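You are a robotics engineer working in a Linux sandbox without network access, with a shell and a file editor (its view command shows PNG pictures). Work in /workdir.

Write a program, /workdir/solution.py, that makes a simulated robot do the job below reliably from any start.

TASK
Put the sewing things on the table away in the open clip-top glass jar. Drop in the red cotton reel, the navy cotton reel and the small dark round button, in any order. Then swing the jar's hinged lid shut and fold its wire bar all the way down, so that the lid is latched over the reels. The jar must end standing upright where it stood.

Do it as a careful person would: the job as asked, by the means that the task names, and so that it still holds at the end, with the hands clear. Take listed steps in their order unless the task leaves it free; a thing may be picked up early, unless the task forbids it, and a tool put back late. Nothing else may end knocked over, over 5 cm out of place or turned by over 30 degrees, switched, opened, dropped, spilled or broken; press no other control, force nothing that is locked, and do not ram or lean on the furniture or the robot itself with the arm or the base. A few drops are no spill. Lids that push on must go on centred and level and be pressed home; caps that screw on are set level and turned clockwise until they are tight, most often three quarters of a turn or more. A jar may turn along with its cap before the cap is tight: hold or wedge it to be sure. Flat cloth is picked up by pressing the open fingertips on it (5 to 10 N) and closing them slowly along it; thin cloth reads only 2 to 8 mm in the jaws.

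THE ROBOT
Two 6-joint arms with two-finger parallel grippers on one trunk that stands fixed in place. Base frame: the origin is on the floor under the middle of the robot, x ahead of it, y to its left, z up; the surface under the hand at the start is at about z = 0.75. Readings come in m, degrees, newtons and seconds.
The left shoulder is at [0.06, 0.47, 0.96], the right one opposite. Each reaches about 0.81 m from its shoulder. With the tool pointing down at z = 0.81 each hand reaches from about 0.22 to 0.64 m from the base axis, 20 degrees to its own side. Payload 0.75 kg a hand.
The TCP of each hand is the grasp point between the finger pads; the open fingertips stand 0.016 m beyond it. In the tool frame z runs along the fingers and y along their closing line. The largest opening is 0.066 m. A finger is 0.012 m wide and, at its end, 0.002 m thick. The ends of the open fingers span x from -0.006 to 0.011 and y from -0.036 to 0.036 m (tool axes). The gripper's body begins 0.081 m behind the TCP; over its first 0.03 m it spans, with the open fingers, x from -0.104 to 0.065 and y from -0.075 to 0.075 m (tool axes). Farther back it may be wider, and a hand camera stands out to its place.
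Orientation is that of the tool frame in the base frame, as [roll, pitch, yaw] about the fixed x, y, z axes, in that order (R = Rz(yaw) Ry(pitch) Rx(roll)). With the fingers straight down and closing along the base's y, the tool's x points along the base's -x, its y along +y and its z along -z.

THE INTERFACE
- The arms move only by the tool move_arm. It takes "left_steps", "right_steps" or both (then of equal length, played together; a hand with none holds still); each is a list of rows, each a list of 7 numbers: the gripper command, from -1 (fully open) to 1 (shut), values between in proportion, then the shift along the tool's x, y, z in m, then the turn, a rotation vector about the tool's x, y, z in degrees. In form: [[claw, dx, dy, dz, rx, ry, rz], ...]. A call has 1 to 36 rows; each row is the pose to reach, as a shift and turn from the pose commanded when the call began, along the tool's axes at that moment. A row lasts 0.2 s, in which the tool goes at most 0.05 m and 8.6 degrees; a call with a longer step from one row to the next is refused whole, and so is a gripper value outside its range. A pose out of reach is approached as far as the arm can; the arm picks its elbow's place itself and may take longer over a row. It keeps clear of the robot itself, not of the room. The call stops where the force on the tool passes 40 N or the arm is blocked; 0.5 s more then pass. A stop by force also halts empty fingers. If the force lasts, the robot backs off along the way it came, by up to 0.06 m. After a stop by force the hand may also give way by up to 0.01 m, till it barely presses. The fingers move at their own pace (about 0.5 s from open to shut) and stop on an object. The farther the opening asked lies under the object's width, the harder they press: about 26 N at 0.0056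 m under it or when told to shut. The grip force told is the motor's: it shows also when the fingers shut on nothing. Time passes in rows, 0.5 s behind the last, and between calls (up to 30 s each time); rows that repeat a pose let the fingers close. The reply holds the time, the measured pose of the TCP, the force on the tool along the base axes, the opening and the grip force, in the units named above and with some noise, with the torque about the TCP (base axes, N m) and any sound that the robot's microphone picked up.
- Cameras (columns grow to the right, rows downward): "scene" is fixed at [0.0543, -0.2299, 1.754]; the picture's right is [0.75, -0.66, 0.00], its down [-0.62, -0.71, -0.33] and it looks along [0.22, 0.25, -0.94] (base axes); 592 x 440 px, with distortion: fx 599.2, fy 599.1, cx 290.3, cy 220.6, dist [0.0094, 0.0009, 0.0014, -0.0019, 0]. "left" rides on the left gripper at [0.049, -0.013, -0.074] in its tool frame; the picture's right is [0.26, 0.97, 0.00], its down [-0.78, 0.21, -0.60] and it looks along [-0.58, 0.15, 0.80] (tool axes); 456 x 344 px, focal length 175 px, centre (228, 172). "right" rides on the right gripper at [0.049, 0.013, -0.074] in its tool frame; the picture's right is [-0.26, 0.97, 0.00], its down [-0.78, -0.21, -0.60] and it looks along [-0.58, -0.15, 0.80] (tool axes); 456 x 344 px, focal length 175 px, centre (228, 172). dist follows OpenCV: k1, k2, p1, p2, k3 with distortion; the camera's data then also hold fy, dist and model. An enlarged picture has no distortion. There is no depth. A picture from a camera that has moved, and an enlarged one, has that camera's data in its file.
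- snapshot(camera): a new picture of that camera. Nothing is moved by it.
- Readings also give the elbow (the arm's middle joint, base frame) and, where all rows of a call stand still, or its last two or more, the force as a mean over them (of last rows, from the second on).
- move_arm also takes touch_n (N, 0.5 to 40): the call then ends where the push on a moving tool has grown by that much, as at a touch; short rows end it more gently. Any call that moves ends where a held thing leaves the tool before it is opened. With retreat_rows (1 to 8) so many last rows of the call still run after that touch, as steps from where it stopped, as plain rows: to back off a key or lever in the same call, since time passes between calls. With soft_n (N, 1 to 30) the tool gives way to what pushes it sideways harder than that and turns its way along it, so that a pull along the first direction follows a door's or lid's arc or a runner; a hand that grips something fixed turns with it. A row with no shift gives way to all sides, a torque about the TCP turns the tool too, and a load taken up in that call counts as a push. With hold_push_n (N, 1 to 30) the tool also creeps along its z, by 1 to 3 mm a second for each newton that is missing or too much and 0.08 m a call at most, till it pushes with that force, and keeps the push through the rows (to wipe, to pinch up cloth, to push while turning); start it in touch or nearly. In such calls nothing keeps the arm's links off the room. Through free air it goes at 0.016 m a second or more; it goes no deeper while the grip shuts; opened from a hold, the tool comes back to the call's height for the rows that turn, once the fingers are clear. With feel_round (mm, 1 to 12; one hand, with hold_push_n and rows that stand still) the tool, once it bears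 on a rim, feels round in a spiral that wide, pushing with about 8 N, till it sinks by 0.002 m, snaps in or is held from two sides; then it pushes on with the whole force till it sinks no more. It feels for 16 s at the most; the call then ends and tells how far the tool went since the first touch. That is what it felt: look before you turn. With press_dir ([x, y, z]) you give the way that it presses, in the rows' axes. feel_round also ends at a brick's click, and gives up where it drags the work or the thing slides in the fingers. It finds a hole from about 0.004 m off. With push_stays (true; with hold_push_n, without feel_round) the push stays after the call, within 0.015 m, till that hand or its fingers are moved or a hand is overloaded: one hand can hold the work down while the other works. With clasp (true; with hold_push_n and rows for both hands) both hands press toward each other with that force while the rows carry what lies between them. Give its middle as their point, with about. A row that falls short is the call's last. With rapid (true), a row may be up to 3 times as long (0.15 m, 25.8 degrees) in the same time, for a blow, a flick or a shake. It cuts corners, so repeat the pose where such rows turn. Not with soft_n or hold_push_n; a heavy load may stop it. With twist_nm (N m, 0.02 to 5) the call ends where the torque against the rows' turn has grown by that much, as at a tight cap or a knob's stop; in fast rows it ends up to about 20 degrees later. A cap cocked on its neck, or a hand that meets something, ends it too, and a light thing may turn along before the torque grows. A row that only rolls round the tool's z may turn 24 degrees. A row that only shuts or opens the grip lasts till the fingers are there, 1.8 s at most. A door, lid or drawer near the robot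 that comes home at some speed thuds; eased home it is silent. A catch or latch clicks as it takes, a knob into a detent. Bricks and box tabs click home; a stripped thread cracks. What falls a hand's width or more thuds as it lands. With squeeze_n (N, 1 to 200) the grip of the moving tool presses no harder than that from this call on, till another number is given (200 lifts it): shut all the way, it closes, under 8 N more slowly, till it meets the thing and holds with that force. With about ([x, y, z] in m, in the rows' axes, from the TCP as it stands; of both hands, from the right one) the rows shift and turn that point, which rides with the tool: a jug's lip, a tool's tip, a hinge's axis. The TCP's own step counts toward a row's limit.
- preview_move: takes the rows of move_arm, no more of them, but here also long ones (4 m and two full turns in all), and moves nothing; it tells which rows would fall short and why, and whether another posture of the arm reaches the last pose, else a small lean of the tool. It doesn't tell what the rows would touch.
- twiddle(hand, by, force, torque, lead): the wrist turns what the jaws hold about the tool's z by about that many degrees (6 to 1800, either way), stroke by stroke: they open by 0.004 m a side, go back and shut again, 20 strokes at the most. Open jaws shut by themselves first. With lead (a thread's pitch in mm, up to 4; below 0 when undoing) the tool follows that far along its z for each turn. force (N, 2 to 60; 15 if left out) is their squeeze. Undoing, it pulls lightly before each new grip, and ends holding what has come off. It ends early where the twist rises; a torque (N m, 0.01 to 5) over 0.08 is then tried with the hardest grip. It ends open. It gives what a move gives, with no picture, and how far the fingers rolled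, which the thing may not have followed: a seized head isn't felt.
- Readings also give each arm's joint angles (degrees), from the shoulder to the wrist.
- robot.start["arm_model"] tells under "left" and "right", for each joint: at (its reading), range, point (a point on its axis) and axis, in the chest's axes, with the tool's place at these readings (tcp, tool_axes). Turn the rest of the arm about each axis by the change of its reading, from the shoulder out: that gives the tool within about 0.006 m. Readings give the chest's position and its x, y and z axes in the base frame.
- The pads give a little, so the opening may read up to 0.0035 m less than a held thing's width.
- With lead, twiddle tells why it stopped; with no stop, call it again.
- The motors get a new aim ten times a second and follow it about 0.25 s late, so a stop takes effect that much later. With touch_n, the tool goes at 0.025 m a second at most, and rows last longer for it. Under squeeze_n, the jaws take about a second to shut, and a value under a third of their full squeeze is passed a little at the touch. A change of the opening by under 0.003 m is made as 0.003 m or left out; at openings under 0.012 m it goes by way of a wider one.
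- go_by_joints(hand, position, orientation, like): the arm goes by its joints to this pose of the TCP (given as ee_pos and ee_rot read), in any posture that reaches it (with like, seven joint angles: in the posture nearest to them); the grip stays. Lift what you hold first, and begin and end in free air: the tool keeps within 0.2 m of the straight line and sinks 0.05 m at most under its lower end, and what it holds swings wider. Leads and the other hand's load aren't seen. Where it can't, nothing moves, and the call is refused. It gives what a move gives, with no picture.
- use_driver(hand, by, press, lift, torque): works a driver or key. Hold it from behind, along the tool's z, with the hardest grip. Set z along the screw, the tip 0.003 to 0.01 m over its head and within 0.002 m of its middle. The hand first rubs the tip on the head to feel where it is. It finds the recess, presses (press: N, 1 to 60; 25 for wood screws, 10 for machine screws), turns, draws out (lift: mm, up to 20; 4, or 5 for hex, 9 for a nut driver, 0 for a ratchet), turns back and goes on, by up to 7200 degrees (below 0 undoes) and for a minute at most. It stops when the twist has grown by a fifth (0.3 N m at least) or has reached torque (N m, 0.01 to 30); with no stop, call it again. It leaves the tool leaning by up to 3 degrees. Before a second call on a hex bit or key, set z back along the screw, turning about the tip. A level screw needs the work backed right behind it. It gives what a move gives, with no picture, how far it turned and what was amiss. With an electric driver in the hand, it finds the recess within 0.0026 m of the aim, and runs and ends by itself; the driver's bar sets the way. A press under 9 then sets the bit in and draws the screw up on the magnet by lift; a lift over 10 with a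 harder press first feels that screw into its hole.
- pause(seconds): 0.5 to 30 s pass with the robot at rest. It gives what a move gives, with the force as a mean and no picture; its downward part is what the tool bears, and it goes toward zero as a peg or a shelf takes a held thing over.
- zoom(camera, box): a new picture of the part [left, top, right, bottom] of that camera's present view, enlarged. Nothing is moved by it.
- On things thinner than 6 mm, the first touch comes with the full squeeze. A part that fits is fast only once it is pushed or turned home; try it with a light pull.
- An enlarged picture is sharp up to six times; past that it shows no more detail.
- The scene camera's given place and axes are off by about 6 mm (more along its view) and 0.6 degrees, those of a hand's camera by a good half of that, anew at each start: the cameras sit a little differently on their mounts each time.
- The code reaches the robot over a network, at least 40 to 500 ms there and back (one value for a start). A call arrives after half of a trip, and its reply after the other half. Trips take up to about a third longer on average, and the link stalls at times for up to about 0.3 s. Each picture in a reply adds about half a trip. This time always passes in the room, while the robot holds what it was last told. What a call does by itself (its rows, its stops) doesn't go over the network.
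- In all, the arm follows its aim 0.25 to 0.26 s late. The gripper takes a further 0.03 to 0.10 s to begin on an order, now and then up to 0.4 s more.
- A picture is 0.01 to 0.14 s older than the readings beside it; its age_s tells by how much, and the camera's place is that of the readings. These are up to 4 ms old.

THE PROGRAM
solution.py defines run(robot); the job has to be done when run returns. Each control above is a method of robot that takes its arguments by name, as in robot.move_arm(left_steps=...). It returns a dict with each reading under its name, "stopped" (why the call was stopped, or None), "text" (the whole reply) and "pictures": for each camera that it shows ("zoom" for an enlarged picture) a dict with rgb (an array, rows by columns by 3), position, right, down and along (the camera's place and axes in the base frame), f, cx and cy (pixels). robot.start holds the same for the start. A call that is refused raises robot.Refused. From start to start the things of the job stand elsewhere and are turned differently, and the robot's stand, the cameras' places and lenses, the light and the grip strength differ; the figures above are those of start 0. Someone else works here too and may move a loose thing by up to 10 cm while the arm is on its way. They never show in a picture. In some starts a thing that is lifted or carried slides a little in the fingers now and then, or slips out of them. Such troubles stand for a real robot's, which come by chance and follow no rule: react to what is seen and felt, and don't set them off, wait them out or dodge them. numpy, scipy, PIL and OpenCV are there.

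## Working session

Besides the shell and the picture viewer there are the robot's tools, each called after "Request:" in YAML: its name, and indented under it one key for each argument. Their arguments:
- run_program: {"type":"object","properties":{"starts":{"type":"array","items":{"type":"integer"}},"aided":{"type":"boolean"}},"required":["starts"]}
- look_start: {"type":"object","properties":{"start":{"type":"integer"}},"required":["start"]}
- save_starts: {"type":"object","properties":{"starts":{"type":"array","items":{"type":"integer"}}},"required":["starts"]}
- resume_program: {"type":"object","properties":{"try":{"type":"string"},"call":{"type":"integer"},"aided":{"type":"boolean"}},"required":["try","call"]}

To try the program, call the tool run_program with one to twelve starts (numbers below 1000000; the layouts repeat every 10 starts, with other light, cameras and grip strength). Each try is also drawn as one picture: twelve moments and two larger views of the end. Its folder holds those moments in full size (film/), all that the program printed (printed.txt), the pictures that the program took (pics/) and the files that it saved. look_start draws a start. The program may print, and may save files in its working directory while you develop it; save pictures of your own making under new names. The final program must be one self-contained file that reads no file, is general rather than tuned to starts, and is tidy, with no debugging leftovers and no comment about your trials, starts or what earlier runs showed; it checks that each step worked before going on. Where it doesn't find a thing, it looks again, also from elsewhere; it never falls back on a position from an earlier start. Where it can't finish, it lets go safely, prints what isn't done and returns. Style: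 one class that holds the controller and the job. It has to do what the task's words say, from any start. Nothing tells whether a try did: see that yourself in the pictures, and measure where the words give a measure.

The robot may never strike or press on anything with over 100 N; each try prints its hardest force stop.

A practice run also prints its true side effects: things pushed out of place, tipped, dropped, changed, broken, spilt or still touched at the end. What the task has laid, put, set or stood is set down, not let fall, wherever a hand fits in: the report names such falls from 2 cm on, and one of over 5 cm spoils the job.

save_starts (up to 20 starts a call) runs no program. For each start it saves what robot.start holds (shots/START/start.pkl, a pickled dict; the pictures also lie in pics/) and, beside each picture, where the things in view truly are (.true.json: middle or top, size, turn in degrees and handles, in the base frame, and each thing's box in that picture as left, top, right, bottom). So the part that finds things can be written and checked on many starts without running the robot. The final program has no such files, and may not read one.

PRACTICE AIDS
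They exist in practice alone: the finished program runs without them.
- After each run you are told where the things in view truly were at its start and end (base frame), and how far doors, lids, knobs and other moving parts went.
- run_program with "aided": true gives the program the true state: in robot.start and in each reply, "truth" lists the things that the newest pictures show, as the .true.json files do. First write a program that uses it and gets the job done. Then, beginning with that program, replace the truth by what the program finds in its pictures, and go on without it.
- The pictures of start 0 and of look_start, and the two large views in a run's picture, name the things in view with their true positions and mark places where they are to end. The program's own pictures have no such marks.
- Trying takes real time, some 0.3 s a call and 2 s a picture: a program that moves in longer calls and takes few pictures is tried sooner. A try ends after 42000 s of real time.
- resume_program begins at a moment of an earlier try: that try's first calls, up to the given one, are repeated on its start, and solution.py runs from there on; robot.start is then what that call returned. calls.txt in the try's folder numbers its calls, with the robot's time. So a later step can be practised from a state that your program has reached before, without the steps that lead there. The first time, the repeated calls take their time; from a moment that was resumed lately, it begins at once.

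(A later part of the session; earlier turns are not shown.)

View /workdir/tmp/m0.png

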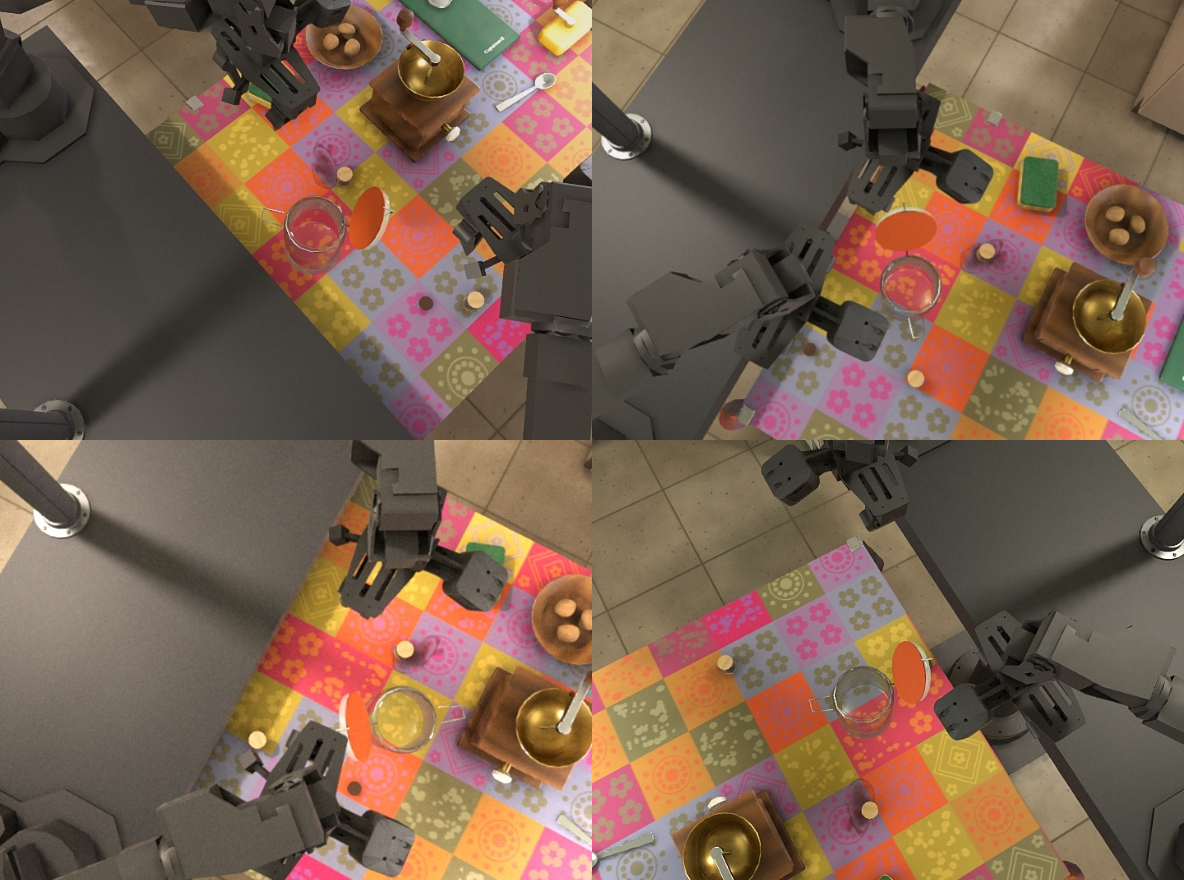

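View /workdir/tmp/m4.png

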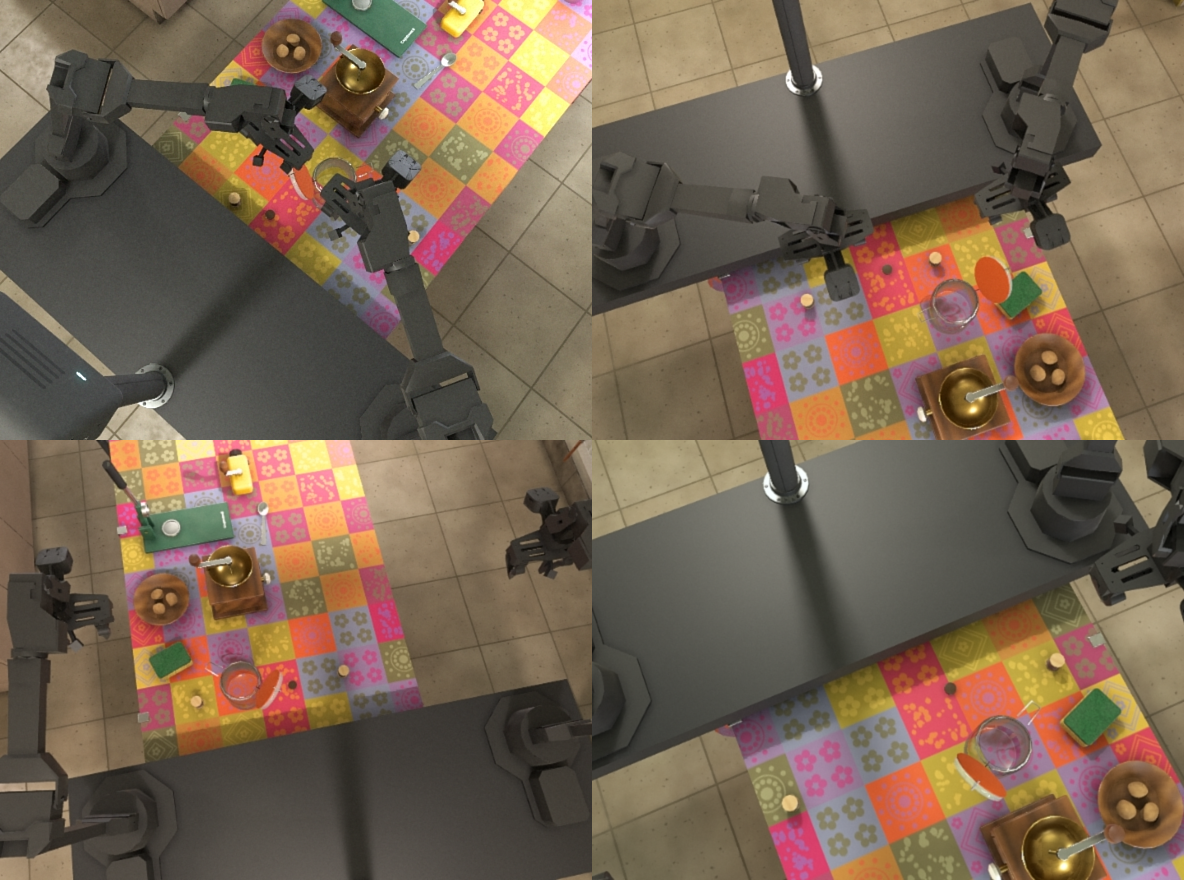

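View /workdir/tmp/m8.png

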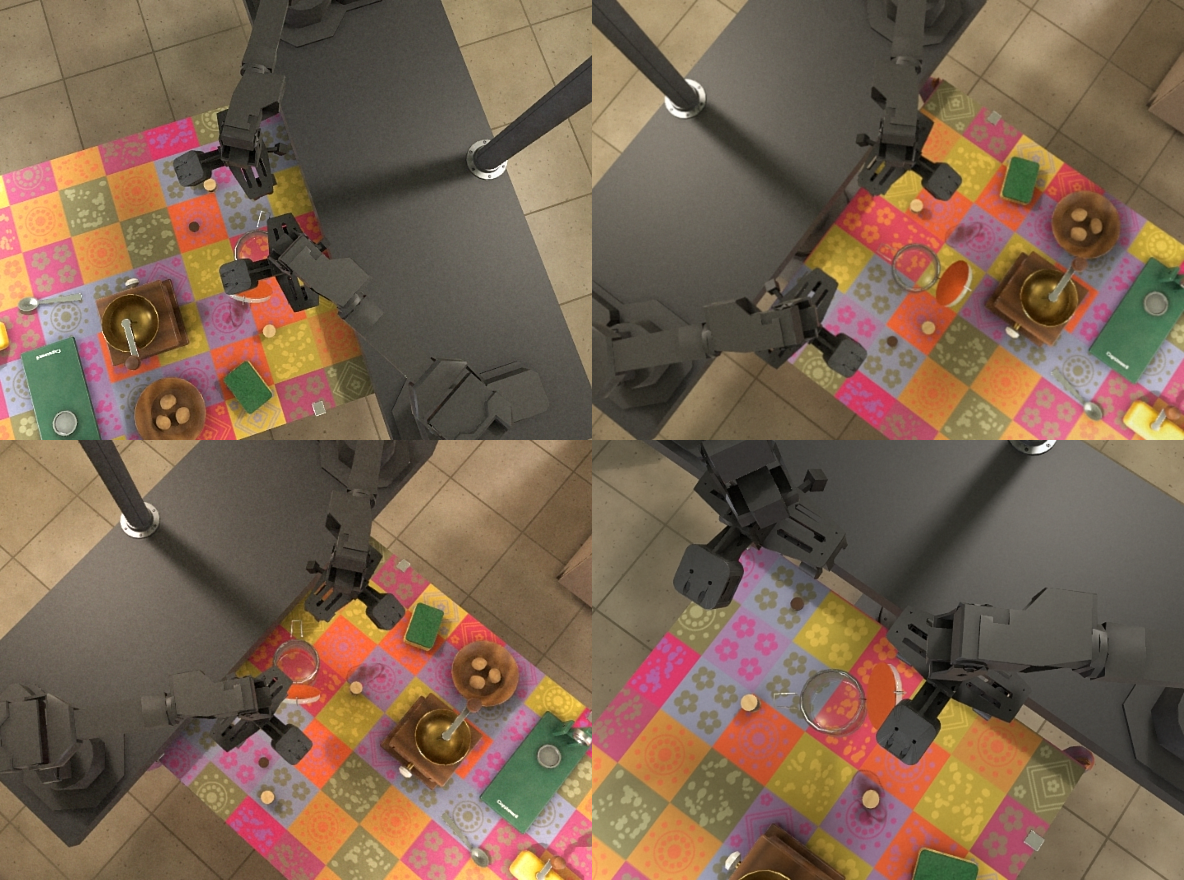

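```bash
cd /workdir; mkdir -p dev; cat > dev/lib0.py <<'EOF'
import numpy as np, pickle, cv2, time
from scipy.spatial.transform import Rotation as Rot
np.set_printoptions(precision=4, suppress=True, linewidth=200)
Z=np.array([0,0,1.])
def unit(v): v=np.asarray(v,float); return v/np.linalg.norm(v)
def down(yaw, tilt=0., tilt_dir=None):
    """fingers down; -x of the tool points along heading yaw; tilt: fingers lean toward heading tilt_dir"""
    R=Rot.from_euler('z',yaw,degrees=True).as_matrix()@np.diag([-1.,1,-1])
    if tilt:
        d=np.radians(yaw if tilt_dir is None else tilt_dir)
        ax=np.array([np.sin(d),-np.cos(d),0])
        R=Rot.from_rotvec(ax*np.radians(tilt)).as_matrix()@R
    return R
class B:
    def __init__(s,robot):
        s.r=robot; s.last=robot.start; s.grip={'left':-1,'right':-1}; s.log=[]; s.truth={}
        s.take(robot.start)
    def take(s,rep):
        if 'left_ee_pos' in rep: s.last=rep
        for t in (rep.get('truth') or []):
            if isinstance(t,dict): s.truth[t['name']]=t
        return rep
    def pose(s,h):
        return np.array(s.last[h+'_ee_pos']), Rot.from_euler('xyz',s.last[h+'_ee_rot'],degrees=True).as_matrix()
    def rows(s,h,way,step=0.04,turn=8.,hold=0,start=None):
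        p0,R0=start or s.pose(h); rows=[]; p,R=p0,R0
        for (q,Q) in way:
            rv=Rot.from_matrix(R.T@Q).as_rotvec()
            n=max(1,int(np.ceil(max(np.linalg.norm(q-p)/step,np.degrees(np.linalg.norm(rv))/turn))))
            for k in range(1,n+1):
                pp=p+(q-p)*k/n; RR=R@Rot.from_rotvec(rv*k/n).as_matrix()
                rows.append([s.grip[h],*(R0.T@(pp-p0)),*Rot.from_matrix(R0.T@RR).as_rotvec(degrees=True)])
            p,R=np.array(q),Q
        rows+= [rows[-1]]*hold
        return [[float(x) for x in r] for r in rows]
    def move(s,h,p,R,step=0.04,turn=8.,hold=0,**kw):
        rows=s.rows(h,[(np.array(p,float),R)],step,turn,hold)
        rep=s.take(s.r.move_arm(**{h+'_steps':rows[:36]},**kw))
        q,Q=s.pose(h)
        print('move',h,np.array(p),'err',q-p,Rot.from_matrix(Q@R.T).as_rotvec(degrees=True).round(1),'F',rep[h+'_ft_force'],'gap',rep[h+'_finger_gap'],rep['stopped'],'t',rep['time_s'])
        if len(rows)>36 and not rep['stopped']: return s.move(h,p,R,step,turn,hold,**kw)
        return rep
    def snap(s,c):
        rep=s.take(s.r.snapshot(camera=c)); return rep['pictures'][c]
    def zoom(s,c,box):
        rep=s.take(s.r.zoom(camera=c,box=[int(round(b)) for b in box])); return rep['pictures']['zoom']
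def proj(pic,P):
    d=np.asarray(P)-pic['position']
    z=d@pic['along']
    return np.stack([pic['cx']+pic['f']*(d@pic['right'])/z, pic['cy']+pic['f']*(d@pic['down'])/z],-1)
EOF
cat > dev/e1.py <<'EOF'
def run(robot):
    b=B(robot)
    print(type(robot.start.get('truth')), str(robot.start.get('truth'))[:300])
    print([m for m in dir(robot) if not m.startswith('_')])
    rep=b.move('left',[0.30,0.45,1.08],down(0))
    print(rep['text']); print(rep.keys(), rep['pictures'].keys())
    b.move('right',[0.30,-0.45,1.08],down(0))
    pic=b.snap('scene')
    J=np.array([0.277,-0.022,0.89])
    u=proj(pic,J)
    t=time.time()
    z=b.zoom('scene',[u[0]-90,u[1]-70,u[0]+90,u[1]+70]); print(time.time()-t, {k:(v.shape if k=='rgb' else v) for k,v in z.items()})
    z=b.zoom('scene',[u[0]-60,u[1]-45,u[0]+30,u[1]+30]); print({k:(v.shape if k=='rgb' else v) for k,v in z.items()})
    z=b.zoom('scene',[0,0,592,440]); print({k:(v.shape if k=='rgb' else v) for k,v in z.items()})
    # side views of the jar
    b.move('left',[0.30,0.20,1.02],down(-90))
    b.move('left',[0.28,0.13,0.95],down(-90,20))
    pic=b.snap('left'); u=proj(pic,J)
    z=b.zoom('left',[u[0]-100,u[1]-75,u[0]+100,u[1]+75]); print({k:(v.shape if k=='rgb' else v) for k,v in z.items()})
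    b.move('left',[0.30,0.20,1.05],down(-90))
    b.move('left',[0.40,0.08,1.0],down(-140))
    b.move('left',[0.38,0.07,0.93],down(-140,10))
    pic=b.snap('left'); u=proj(pic,J)
    z=b.zoom('left',[u[0]-100,u[1]-75,u[0]+100,u[1]+75])
    print(b.r.preview_move(left_steps=[[-1,0,0,-0.1,0,0,0],[-1,0,0,-0.9,0,0,0]]))
    b.move('left',[0.40,0.1,1.08],down(-140))
EOF
cat dev/lib0.py dev/e1.py > solution.py
```

```text
(no output)
```

Request:
run_program:
  starts: [0]
  aided: true

```text
start 0: the program ran to its end; ended at 21 s after 17 calls; force stops 0; side effects: none; picture: runs/002_start0/film.png
truly, at the start (base frame, m): red cotton reel middle [0.404, 0.036, 0.767], turned 158.0 degrees; empty preserving jar middle [0.277, -0.022, 0.82], turned -139.0 degrees; navy cotton reel middle [0.412, -0.271, 0.767], turned -37.0 degrees; coat button middle [0.356, -0.221, 0.752], turned -113.0 degrees; empty preserving jar lid middle [0.328, -0.082, 0.932], turned to 115.0 degrees (shut 0.0, open 115.0); empty preserving jar clip middle [0.231, 0.032, 0.888], turned to 110.0 degrees (shut 0.0, open 110.0); coffee mill crank middle [0.6, 0.107, 0.944], turned to -0.0 degrees (shut 0.0, open 360.0); sponge middle [0.43, 0.25, 0.766]; hand coffee mill middle [0.6, 0.05, 0.833], turned 0.0 degrees
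truly, at the end (base frame, m): red cotton reel middle [0.404, 0.036, 0.767], turned 158.0 degrees; empty preserving jar middle [0.277, -0.022, 0.82], turned -139.0 degrees; navy cotton reel middle [0.412, -0.271, 0.767], turned -37.0 degrees; coat button middle [0.356, -0.221, 0.752], turned -113.0 degrees; empty preserving jar lid middle [0.328, -0.082, 0.932], turned to 115.0 degrees (shut 0.0, open 115.0); empty preserving jar clip middle [0.231, 0.032, 0.888], turned to 110.0 degrees (shut 0.0, open 110.0); coffee mill crank middle [0.6, 0.107, 0.944], turned to -0.0 degrees (shut 0.0, open 360.0); hand coffee mill middle [0.6, 0.05, 0.833], turned 0.0 degrees; sponge middle [0.43, 0.25, 0.766]; coffee mill drawer middle [0.6, 0.025, 0.792], turned 0.0 degrees; walnut middle [0.6, 0.225, 0.769], turned 0.0 degrees; walnut dish middle [0.6, 0.25, 0.768], turned -90.0 degrees; walnut middle [0.622, 0.263, 0.769], turned 120.0 degrees
truly, parts that move: empty preserving jar lid turns from 0 (shut) to 115 (open) degrees: 115 at the start, 115 to 115 on the way, 115 at the end; empty preserving jar clip turns from 0 (shut) to 110 (open) degrees: 110 at the start, 110 to 110 on the way, 110 at the end; coffee mill crank turns from 0 (shut) to 360 (open) degrees: -0 at the start, -0 to -0 on the way, -0 at the end
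0 degrees; no clear posture reaches the last pose from here)', 'truth': [{'name': 'red cotton reel', 'centre': [0.404, 0.036, 0.767], 'size': [0.028, 0.028, 0.034], 'yaw': 158.0, 'tilt': 0, 'foot_top_z': [0.75, 0.784]}, {'name': 'empty preserving jar', 'centre': [0.277, -0.022, 0.82], 'size': [0.1, 0.1, 0.14], 'yaw': -139.0, 'tilt': 0, 'foot_top_z': [0.75, 0.89]}, {'name': 'navy cotton reel', 'centre': [0.412, -0.271, 0.767], 'size': [0.028, 0.028, 0.034], 'yaw': -37.0, 'tilt': 0, 'foot_top_z': [0.75, 0.784]}, {'name': 'coat button', 'centre': [0.356, -0.221, 0.752], 'size': [0.024, 0.024, 0.005], 'yaw': -113.0, 'tilt': 0, 'foot_top_z': [0.75, 0.755]}, {'name': 'empty preserving jar lid', 'centre': [0.328, -0.082, 0.932], 'handles': [[0.338, -0.094, 0.966]], 'moves': 'turns', 'axis': [0.76, 0.65, 0.0], 'pivot': [0.31, -0.06, 0.89], 'now': 115.0, 'shut_open': [0.0, 115.0]}, {'name': 'empty preserving jar clip', 'centre': [0.231, 0.032, 0.888], 'handles': [[0.229, 0.035, 0.89]], 'moves': 'turns', 'axis': [0.76, 0.65, 0.0], 'pivot': [0.243, 0.017, 0.879], 'now': 110.0, 'shut_open': [0.0, 110.0]}, {'name': 'coffee mill crank', 'centre': [0.6, 0.107, 0.944], 'handles': [[0.6, 0.125, 0.953]], 'moves': 'turns', 'axis': [0.0, 0.0, -1.0], 'pivot': [0.6, 0.05, 0.917], 'now': -0.0, 'shut_open': [0.0, 360.0]}, {'name': 'sponge', 'centre': [0.43, 0.25, 0.766], 'corners': [[0.473, 0.218, 0.753], [0.443, 0.302, 0.753], [0.387, 0.282, 0.767], [0.417, 0.198, 0.779]], 'top_z': 0.782}, {'name': 'hand coffee mill', 'centre': [0.6, 0.05, 0.833], 'size': [0.15, 0.15, 0.167], 'yaw': 0.0, 'tilt': 0, 'foot_top_z': [0.75, 0.917]}, {'name': 'coffee mill drawer', 'centre': [0.6, 0.025, 0.792], 'size': [0.1, 0.14, 0.06], 'yaw': 0.0, 'tilt': 0, 'foot_top_z': [0.762, 0.822], 'handles': [[0.6, -0.037,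 0.792]]}, {'name': 'walnut', 'centre': [0.6, 0.225, 0.769], 'size': [0.033, 0.028, 0.029], 'yaw': 0.0, 'tilt': 0, 'foot_top_z': [0.755, 0.784]}, {'name': 'walnut', 'centre': [0.578, 0.262, 0.769], 'size': [0.033, 0.028, 0.029], 'yaw': -120.0, 'tilt': 0, 'foot_top_z': [0.755, 0.784]}, {'name': 'walnut dish', 'centre': [0.6, 0.25, 0.768], 'size': [0.15, 0.143, 0.037], 'yaw': -90.0, 'tilt': 0, 'foot_top_z': [0.75, 0.787]}, {'name': 'walnut', 'centre': [0.622, 0.263, 0.769], 'size': [0.033, 0.028, 0.029], 'yaw': 120.0, 'tilt': 0, 'foot_top_z': [0.755, 0.784]}], 'pictures': {}}
move left [0.4  0.1  1.08] err [-0.0006 -0.0006 -0.0056] [-0.1  0.9 -0.1] F [-19.2, 19.9, -12.9] gap 0.066 None t 21.1
```

```bash
cd /workdir; cut -c1-420 runs/002_start0/printed.txt; ls runs/002_start0 runs/002_start0/pics; cat runs/002_start0/calls.txt | cut -c1-200
```

```text
<class 'list'> [{'name': 'red cotton reel', 'centre': [0.404, 0.036, 0.767], 'size': [0.028, 0.028, 0.034], 'yaw': 158.0, 'tilt': 0, 'foot_top_z': [0.75, 0.784]}, {'name': 'empty preserving jar', 'centre': [0.277, -0.022, 0.82], 'size': [0.1, 0.1, 0.14], 'yaw': -139.0, 'tilt': 0, 'foot_top_z': [0.75, 0.89]}, {'nam
['Refused', 'start']
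move left [0.3  0.45 1.08] err [ 0.0016 -0.0015 -0.0038] [-0.4  1.1 -0.1] F [12.9, -1.3, 7.7] gap 0.066 None t 2.7
time_s: 2.7
left_ee_pos: [0.3016, 0.4485, 1.0762]
left_ee_rot: [-179.6, -1.1, 179.9]
left_ft_force: [12.9, -1.3, 7.7]
left_torque: [0.14, 0.42, 0.06]
left_finger_gap: 0.066
left_gripper_force: 0.0
left_joint angles: [4.7, -21.3, 0.0, 108.5, 0.5, 93.8, 4.5]
left_elbow: [0.007, 0.474, 1.261]
right_ee_pos: [0.3355, -0.25, 1.1001]
right_ee_rot: [-179.8, -0.5, 180.0]
right_ft_force: [0.4, 1.2, 0.4]
right_torque: [-0.05, -0.1, -0.04]
right_finger_gap: 0.066
right_gripper_force: 0.2
right_joint angles: [38.5, -0.5, 0.0, 82.9, 0.2, 98.1, 38.6]
right_elbow: [0.1051, -0.4341, 1.2599]
left joints allow a turn about the tool's z of: [170.0, -170.0]
chest position: [0.0, 0.0, 0.9599]
chest axes: [[1.0, 0.0, 0.0], [0.0, 1.0, 0.0], [0.0, 0.0, 1.0]]
dict_keys(['stopped', 'text', 'time_s', 'left_ee_pos', 'left_ee_rot', 'left_ft_force', 'left_torque', 'left_finger_gap', 'left_gripper_force', 'left_joint angles', 'left_elbow', 'right_ee_pos', 'right_ee_rot', 'right_ft_force', 'right_torque', 'right_finger_gap', 'right_gripper_force', 'right_joint angles', 'right_elbow', "left joints allow a turn about the tool's z of", 'chest position', 'chest axes', 'truth', 'pict
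move right [ 0.3  -0.45  1.08] err [ 0.0021  0.002  -0.0019] [0.3 0.6 0.1] F [12.0, 1.5, 7.8] gap 0.066 None t 4.8
1.669229507446289 {'position': array([ 0.0543, -0.2299,  1.754 ]), 'right': array([ 0.7524, -0.6587,  0.    ]), 'down': array([-0.6209, -0.7093, -0.3339]), 'along': array([ 0.2199,  0.2512, -0.9426]), 'f': 1899.9, 'cx': 233.2, 'cy': 217.7, 'age_s': 0.073, 'rgb': (444, 592, 3)}
{'position': array([ 0.0543, -0.2299,  1.754 ]), 'right': array([ 0.7524, -0.6587,  0.    ]), 'down': array([-0.6209, -0.7093, -0.3339]), 'along': array([ 0.2199,  0.2512, -0.9426]), 'f': 3545.9, 'cx': 267.9, 'cy': 258.1, 'age_s': 0.089, 'rgb': (444, 592, 3)}
{'position': array([ 0.0543, -0.2299,  1.754 ]), 'right': array([ 0.7524, -0.6587,  0.    ]), 'down': array([-0.6209, -0.7093, -0.3339]), 'along': array([ 0.2199,  0.2512, -0.9426]), 'f': 600.5, 'cx': 289.4, 'cy': 222.9, 'age_s': 0.068, 'rgb': (444, 592, 3)}
move left [0.3  0.2  1.02] err [-0.0023  0.005   0.0047] [ 0.4 -0.8  0.6] F [-9.1, 10.6, -5.1] gap 0.066 None t 10.3
move left [0.28 0.13 0.95] err [ 0.0028 -0.0028  0.0063] [-0.  -0.8 -0.6] F [2.4, -1.2, 5.9] gap 0.066 None t 11.8
{'position': array([0.2686, 0.1982, 1.0072]), 'right': array([ 0.9696,  0.2317, -0.0788]), 'down': array([ 0.1922, -0.5218,  0.8311]), 'along': array([ 0.1514, -0.821 , -0.5504]), 'f': 399.8, 'cx': 282.7, 'cy': 142.4, 'age_s': 0.025, 'rgb': (344, 456, 3)}
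move left [0.3  0.2  1.05] err [-0.0008 -0.0037 -0.0197] [ 0.5  1.7 -0.2] F [-0.4, -1.4, -7.3] gap 0.066 None t 14.3
move left [0.4  0.08 1.  ] err [0.0006 0.0048 0.0168] [-0.7 -1.1  0.8] F [-15.9, 19.6, -9.1] gap 0.066 None t 16.6
move left [0.38 0.07 0.93] err [ 0.0006 -0.0032  0.0057] [-0.1 -0.8 -0.7] F [2.3, -3.8, 7.2] gap 0.066 None t 18.1
{'stopped': None, 'text': 'left hand would fall short: row 2 (row 2: the arm is stretched; short by 0.749 m and 0.0 degrees; no clear posture reaches the last pose from here)', 'left hand would fall short': 'row 2 (row 2: the arm is stretched; short by 0.749 m and 0.0 degrees; no clear posture reaches the last pose from here)', 'truth': [{'name': 'red cotton reel', 'centre': [0.404, 0.036, 0.767], 'size': [0.028, 0.0
move left [0.4  0.1  1.08] err [-0.0006 -0.0006 -0.0056] [-0.1  0.9 -0.1] F [-19.2, 19.9, -12.9] gap 0.066 None t 21.1
runs/002_start0:
calls.txt
film
film.png
pics
printed.txt
solution.py

runs/002_start0/pics:
000_left.json
000_left.png
000_right.json
000_right.png
000_scene.json
000_scene.png
003_scene.json
003_scene.png
004_zoom.json
004_zoom.png
005_zoom.json
005_zoom.png
006_zoom.json
006_zoom.png
010_left.json
010_left.png
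011_zoom.json
011_zoom.png
016_left.json
016_left.png
017_zoom.json
017_zoom.png
1 2.7 s move_arm
2 4.8 s move_arm
3 5.2 s snapshot
4 5.7 s zoom
5 6.3 s zoom
6 6.8 s zoom
7 10.3 s move_arm
8 11.8 s move_arm
9 12.1 s snapshot
10 12.7 s zoom
11 14.3 s move_arm
12 16.6 s move_arm
13 18.1 s move_arm
14 18.4 s snapshot
15 18.9 s zoom
16 19.4 s preview_move
17 21.1 s move_arm
```

View /workdir/runs/002_start0/film.png

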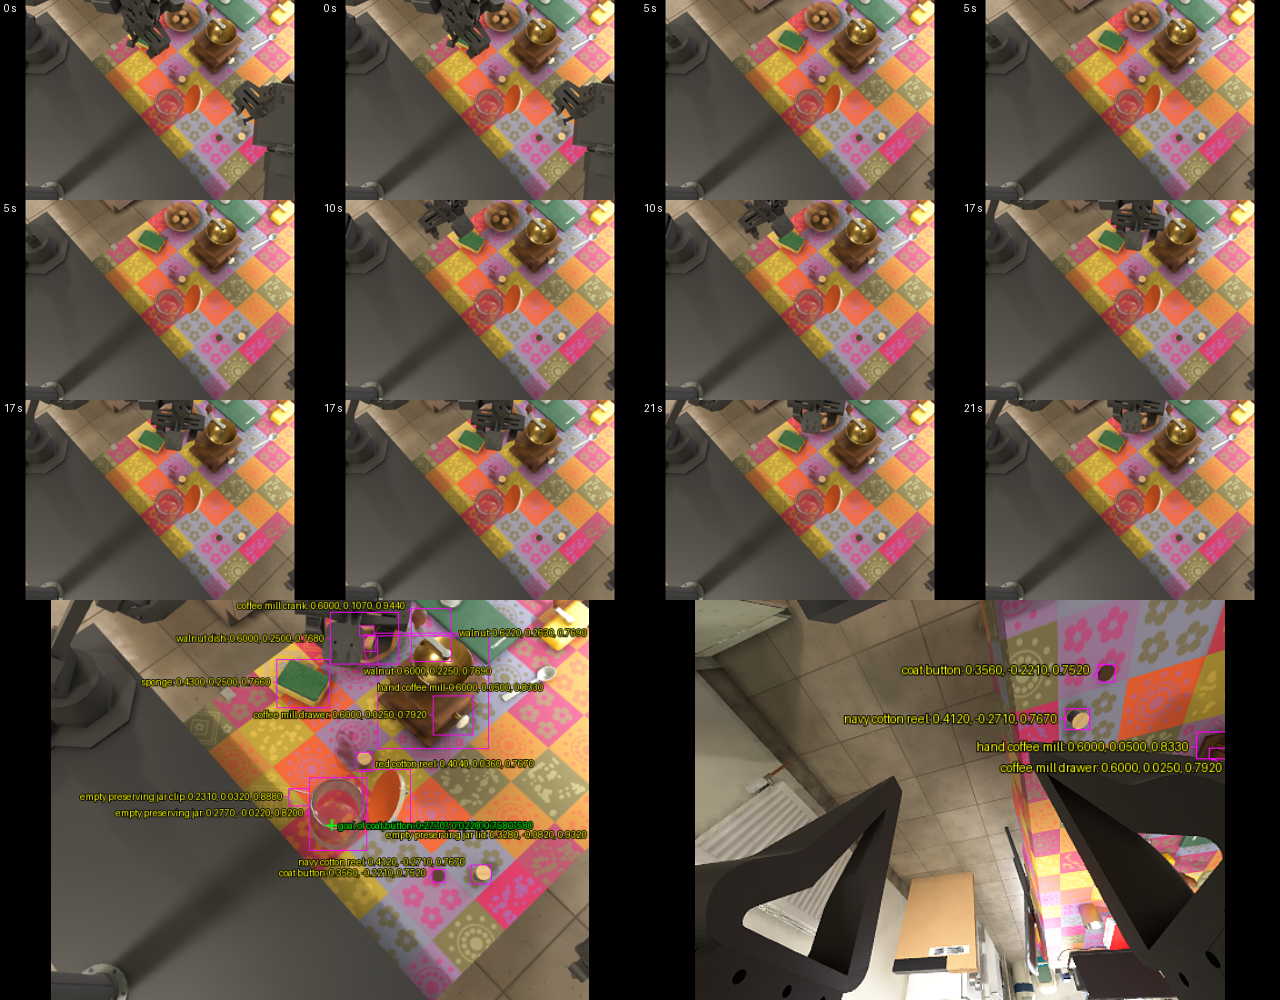

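```bash
cd /workdir; cat > dev/mont.py <<'EOF'
import sys
from PIL import Image, ImageDraw
out=sys.argv[1]; cols=int(sys.argv[2]); fs=sys.argv[3:]
ims=[Image.open(f).convert('RGB') for f in fs]
w=max(i.width for i in ims); h=max(i.height for i in ims)
W=Image.new('RGB',(w*cols,h*((len(ims)+cols-1)//cols)))
for j,im in enumerate(ims):
    W.paste(im,((j%cols)*w,(j//cols)*h)); ImageDraw.Draw(W).text(((j%cols)*w+3,(j//cols)*h+3),'/'.join(fs[j].split('/')[-3:]),fill=(255,255,255))
if W.width>1500: W=W.resize((1500,int(W.height*1500/W.width)),Image.LANCZOS)
W.save(out)
EOF
P=runs/002_start0/pics; python3 dev/mont.py tmp/a.png 2 $P/004_zoom.png $P/005_zoom.png $P/010_left.png $P/011_zoom.png $P/016_left.png $P/017_zoom.png
```

```text
(no output)
```

View /workdir/tmp/a.png

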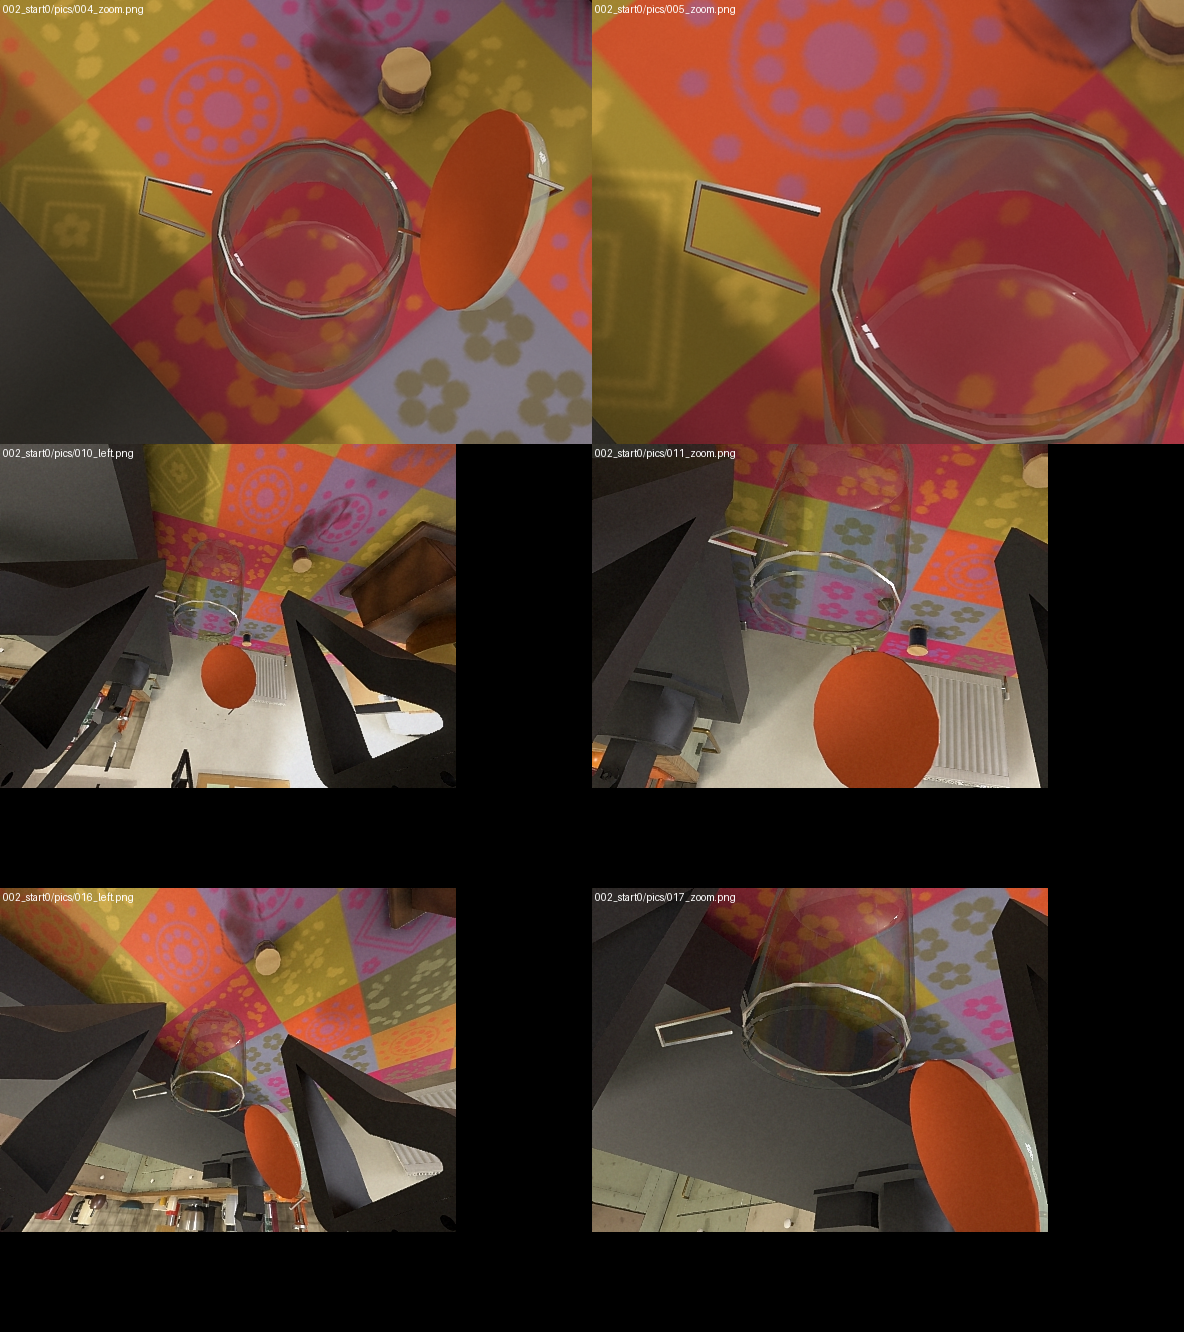

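```bash
cd /workdir; cat > dev/kin.py <<'EOF'
def rot(axis, deg):
    return Rot.from_rotvec(np.asarray(axis,float)*np.radians(deg)).as_matrix()
class Arm:
    def __init__(s, m):
        keep=[0,1,3,4,5,6]
        at=np.array(m['at'])[keep]; ax=np.array([unit(m['axis'][i]) for i in keep]); pt=np.array(m['point'])[keep]
        s.range=np.array(m['range'])[keep]; s.at=at; s.ax=ax; s.pt=pt
        s.tcp=np.array(m['tcp']); s.R=np.array(m['tool_axes']).T
    def fk(s,q):
        R=np.eye(3); t=np.zeros(3); pts=[]; axs=[]
        for a,p,d in zip(s.ax,s.pt,np.array(q)-s.at):
            pts.append(R@p+t); axs.append(R@a)
            Q=rot(a,d); t=t+R@(p-Q@p); R=R@Q
        return R@s.tcp+t, R@s.R, np.array(pts), np.array(axs)
EOF
cat > dev/t1.py <<'EOF'
exec(open('dev/lib0.py').read()); exec(open('dev/kin.py').read())
for st in (0,5):
  s=pickle.load(open(f'shots/{st}/start.pkl','rb'))
  for h in ('left','right'):
    a=Arm(s['arm_model'][h])
    p,R,pts,axs=a.fk([0,0,90,0,0,0]); print(h,p,'\n',R,'\n',np.c_[pts,axs])
EOF
python3 dev/t1.py | head -44
cat > dev/e2.py <<'EOF'
def run(robot):
    b=B(robot)
    b.move('left',[0.30,0.45,1.08],down(0))
    pic=b.snap('scene')
    P=np.array([0.40,-0.10,1.12])
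    v=unit(P-pic['position'])
    z=unit([0.6,0.65,0]); z=unit(z-v*(z@v))
    x=v; y=np.cross(z,x)
    R=np.c_[x,y,z]
    b.move('right',P+[-0.0,-0.05,0.03],down(45,40))
    out=[]
    for roll in (0,90):
        Q=R@rot([0,0,1],roll)
        b.move('right',P,Q); b.move('right',P,Q)
        for g in (-1,1):
            b.grip['right']=g; b.move('right',*b.pose('right'),hold=4)
            c=P-0.09*z; u=proj(pic,c); w=pic['f']*0.19/np.linalg.norm(c-pic['position'])
            zz=b.zoom('scene',[u[0]-w,u[1]-w*.75,u[0]+w,u[1]+w*.75])
            out.append((zz,b.pose('right')))
            b.snap('right')
    for g in (-0.5,0,0.3,0.6,0.8):
        b.grip['right']=g; b.move('right',*b.pose('right'),hold=4)
    pickle.dump(out,open('shape.pkl','wb'))
EOF
cat dev/lib0.py dev/kin.py dev/e2.py > solution.py
```

```text
left [0.6193 0.4701 0.3001] 
 [[ 0.0008 -0.      1.    ]
 [-0.0008  1.      0.    ]
 [-1.     -0.0008  0.0008]] 
 [[ 0.06    0.47   -0.0481  0.      0.     -1.    ]
 [ 0.06    0.47    0.     -0.      1.      0.    ]
 [ 0.1195  0.47    0.3    -0.      1.      0.    ]
 [ 0.3195  0.47    0.2999 -1.     -0.     -0.    ]
 [ 0.4195  0.47    0.3    -0.      1.      0.    ]
 [ 0.5243  0.47    0.3001 -1.     -0.      0.    ]]
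right [ 0.6193 -0.47    0.3002] 
 [[ 0.001  -0.0001  1.    ]
 [ 0.0009  1.      0.0001]
 [-1.      0.0009  0.001 ]] 
 [[ 0.06   -0.47   -0.048   0.      0.      1.    ]
 [ 0.06   -0.47    0.      0.0001  1.      0.    ]
 [ 0.1196 -0.47    0.3     0.0001  1.      0.    ]
 [ 0.3195 -0.47    0.3     1.     -0.0001  0.0001]
 [ 0.4195 -0.47    0.3001  0.      1.      0.    ]
 [ 0.5243 -0.47    0.3001  1.      0.0001  0.0002]]
left [0.6194 0.4699 0.3   ] 
 [[ 0.0006  0.0001  1.    ]
 [-0.0006  1.     -0.0001]
 [-1.     -0.0007  0.0006]] 
 [[ 0.06    0.47   -0.048   0.      0.     -1.    ]
 [ 0.06    0.47    0.      0.0001  1.      0.    ]
 [ 0.1196  0.47    0.3     0.0001  1.     -0.    ]
 [ 0.3196  0.47    0.3    -1.      0.0001  0.0001]
 [ 0.4196  0.47    0.3     0.      1.      0.0001]
 [ 0.5244  0.47    0.2999 -1.      0.0001  0.0002]]
right [ 0.6194 -0.4701  0.3   ] 
 [[ 0.0007  0.0001  1.    ]
 [ 0.0007  1.     -0.0001]
 [-1.      0.0007  0.0007]] 
 [[ 0.06   -0.47   -0.0481  0.      0.      1.    ]
 [ 0.06   -0.47    0.      0.0001  1.      0.    ]
 [ 0.1196 -0.47    0.3     0.0001  1.      0.    ]
 [ 0.3195 -0.47    0.3     1.     -0.0001 -0.0001]
 [ 0.4196 -0.47    0.3     0.      1.     -0.0001]
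 [ 0.5244 -0.47    0.3     1.     -0.0001 -0.0001]]
```

Request:
run_program:
  starts: [2]

```text
start 2: the program crashed; ended at 9 s after 7 calls; force stops 0; side effects: none; picture: runs/003_start2/film.png
truly, at the start (base frame, m): red cotton reel middle [0.375, 0.072, 0.767], turned 37.0 degrees; empty preserving jar middle [0.41, -0.04, 0.82], turned 126.0 degrees; navy cotton reel middle [0.233, -0.171, 0.767], turned 139.0 degrees; coat button middle [0.41, -0.166, 0.752], turned 159.0 degrees; empty preserving jar lid middle [0.346, -0.087, 0.932], turned to 115.0 degrees (shut 0.0, open 115.0); empty preserving jar clip middle [0.467, 0.002, 0.888], turned to 110.0 degrees (shut 0.0, open 110.0); coffee mill crank middle [0.6, 0.107, 0.944], turned to -0.0 degrees (shut 0.0, open 360.0); sponge middle [0.43, 0.25, 0.766]; hand coffee mill middle [0.6, 0.05, 0.833], turned 0.0 degrees; coffee mill drawer middle [0.6, 0.025, 0.792], turned 0.0 degrees
truly, at the end (base frame, m): red cotton reel middle [0.375, 0.072, 0.767], turned 37.0 degrees; empty preserving jar middle [0.41, -0.04, 0.82], turned 126.0 degrees; navy cotton reel middle [0.233, -0.171, 0.767], turned 139.0 degrees; coat button middle [0.41, -0.166, 0.752], turned 159.0 degrees; empty preserving jar lid middle [0.346, -0.087, 0.932], turned to 115.0 degrees (shut 0.0, open 115.0); empty preserving jar clip middle [0.467, 0.002, 0.888], turned to 110.0 degrees (shut 0.0, open 110.0); coffee mill crank middle [0.6, 0.107, 0.944], turned to -0.0 degrees (shut 0.0, open 360.0); sponge middle [0.43, 0.25, 0.766]; coffee mill drawer middle [0.6, 0.025, 0.792], turned 0.0 degrees; hand coffee mill middle [0.6, 0.05, 0.833], turned 0.0 degrees
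truly, parts that move: empty preserving jar lid turns from 0 (shut) to 115 (open) degrees: 115 at the start, 115 to 115 on the way, 115 at the end; empty preserving jar clip turns from 0 (shut) to 110 (open) degrees: 110 at the start, 110 to 110 on the way, 110 at the end; coffee mill crank turns from 0 (shut) to 360 (open) degrees: -0 at the start, -0 to -0 on the way, -0 at the end
move left [0.3  0.45 1.08] err [ 0.0011 -0.003  -0.0018] [-0.8  0.5 -0.1] F [10.5, -1.2, 4.5] gap 0.0659 None t 2.6
move right [ 0.4  -0.15  1.15] err [ 0.0025  0.0035 -0.0097] [-1.   0.9 -0.3] F [11.2, 13.2, 7.9] gap 0.0659 None t 4.8
move right [ 0.4  -0.1   1.12] err [ 0.0008 -0.0215  0.0097] [-17.1  20.7  -2.7] F [10.6, 9.6, 3.0] gap 0.0659 None t 6.5
move right [ 0.4  -0.1   1.12] err [ 0.0004 -0.021   0.0106] [-17.1  20.2  -2.7] F [11.6, 9.1, 2.9] gap 0.0659 None t 7.3
move right [ 0.4004 -0.121   1.1306] err [-0.0003 -0.0001 -0.0001] [0. 0. 0.] F [9.6, 8.3, 2.2] gap 0.0659 None t 8.9
Traceback (most recent call last):
  File "solution.py", line 82, in run
    zz=b.zoom('scene',[u[0]-w,u[1]-w*.75,u[0]+w,u[1]+w*.75])
  File "solution.py", line 46, in zoom
    rep=s.take(s.r.zoom(camera=c,box=[int(round(b)) for b in box])); return rep['pictures']['zoom']
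               ~~~~~~~~^^^^^^^^^^^^^^^^^^^^^^^^^^^^^^^^^^^^^^^^^^^
Refused: 488 is not a number from 0 to 440
```

```bash
cd /workdir; cat > dev/kin.py <<'EOF'
def rot(axis, deg):
    return Rot.from_rotvec(np.asarray(axis,float)*np.radians(deg)).as_matrix()
T0=np.array([[0,0,1.],[0,1,0],[-1,0,0]])
def ik(h,p,R):
    sg=1 if h=='right' else -1
    S=np.array([0.06,-sg*0.47,0.96]); W=p-0.2*R[:,2]; d=W-S
    hd=np.arctan2(d[1],d[0]); r=np.hypot(d[0],d[1]); D=np.hypot(r,d[2]); L1,L2=0.3058,0.3
    if D>L1+L2: return None
    a=np.arctan2(d[2],r); e1=a+np.arccos((L1*L1+D*D-L2*L2)/(2*L1*D)); e2=a-np.arccos((L2*L2+D*D-L1*L1)/(2*L2*D))
    q2=90-11.22-np.degrees(e1); q3=90-np.degrees(e2)-q2
    F=Rot.from_euler('ZY',[hd,-e2]).as_matrix()
    q4,q5,q6=Rot.from_matrix(F.T@R@T0.T).as_euler('XYX',degrees=True)
    return np.array([sg*np.degrees(hd),q2,q3,sg*q4,q5,sg*q6]),D
EOF
cat > dev/t1.py <<'EOF'
exec(open('dev/lib0.py').read()); exec(open('dev/kin.py').read())
s=pickle.load(open(f'shots/2/start.pkl','rb'))
for h in ('left','right'):
    print(ik(h,np.array(s[h+'_ee_pos']),Rot.from_euler('xyz',s[h+'_ee_rot'],degrees=True).as_matrix()),s[h+'_joint angles'])
pic=s['pictures']['scene']
for P in ([0.4,-0.1,1.12],[0.42,0.0,1.05],[0.3,0.05,1.05],[0.25,0.0,1.1],[0.2,0.0,1.1]):
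    P=np.array(P); v=unit(P-pic['position']); z=unit(np.r_[P[:2]-[0.06,-0.47],0]); z=unit(z-v*(z@v)); R=np.c_[v,np.cross(z,v),z]
    print(P,z,proj(pic,P),proj(pic,P-0.2*z),ik('right',P,R))
EOF
python3 dev/t1.py
cat > dev/e2.py <<'EOF'
def run(robot):
    b=B(robot)
    b.move('left',[0.30,0.45,1.08],down(0))
    pic=b.snap('scene')
    P=np.array([0.3,0.05,1.05])
    v=unit(P-pic['position']); z=unit(np.r_[P[:2]-[0.06,-0.47],0]); z=unit(z-v*(z@v)); R=np.c_[v,np.cross(z,v),z]
    b.move('right',P+[-0.0,-0.05,0.05],down(65,40))
    out=[]
    for roll in (0,90):
        Q=R@rot([0,0,1],roll)
        b.move('right',P,Q); b.move('right',P,Q)
        print(b.last['right_joint angles'],ik('right',*b.pose('right')))
        for g in (-1,1):
            b.grip['right']=g; b.move('right',*b.pose('right'),hold=4)
            c=P-0.09*z; u=proj(pic,c); w=pic['f']*0.19/np.linalg.norm(c-pic['position'])
            zz=b.zoom('scene',[max(0,u[0]-w),max(0,u[1]-w*.75),min(592,u[0]+w),min(440,u[1]+w*.75)])
            out.append((zz,b.pose('right')))
            b.snap('right')
    for g in (-0.5,0,0.3,0.6,0.8):
        b.grip['right']=g; b.move('right',*b.pose('right'),hold=4)
    pickle.dump(out,open('shape.pkl','wb'))
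EOF
cat dev/lib0.py dev/kin.py dev/e2.py > solution.py
```

```text
(array([60.4434, 17.1574, 63.94  ,  0.0027, 99.7088, 60.4414]), np.float64(0.5428162476294262)) [60.4, 17.1, 0.0, 64.1, 0.1, 99.6, 60.4]
(array([49.6939,  3.3799, 82.5933, -0.0309, 94.5258, 49.5905]), np.float64(0.4920542697870962)) [49.7, 3.4, 0.0, 82.6, 0.0, 94.6, 49.5]
[ 0.4  -0.1   1.12] [0.6512 0.74   0.1685] [415.0126 329.7201] [239.7282 391.1357] (array([ 46.6232,   0.2181, 125.0998, 177.1726,  45.0615, 175.0581]), np.float64(0.3305106589007768))
[0.42 0.   1.05] [0.573  0.7756 0.2647] [456.6615 258.2962] [306.9133 326.0983] (array([ 52.0694,  25.5339, 108.3497, 178.3464,  59.2502, 177.4876]), np.float64(0.4009251014148417))
[0.3  0.05 1.05] [0.4203 0.8751 0.2399] [385.6302 173.5317] [255.5368 270.3267] (array([  65.6774,   22.0831,  113.3064, -178.4926,   59.2848, -177.4176]), np.float64(0.38091402374045935))
[0.25 0.   1.1 ] [0.3844 0.908  0.1666] [331.8999 182.5482] [195.3567 294.1449] (array([  68.5823,    3.3687,  125.746 , -177.9978,   48.726 , -175.9959]), np.float64(0.3276430710298996))
[0.2 0.  1.1] [0.3043 0.9404 0.1517] [292.2379 161.4023] [166.1073 284.8179] (array([  74.3208,    0.2275,  129.0818, -177.0061,   48.0791, -173.5427]), np.float64(0.3126753952089029))
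```

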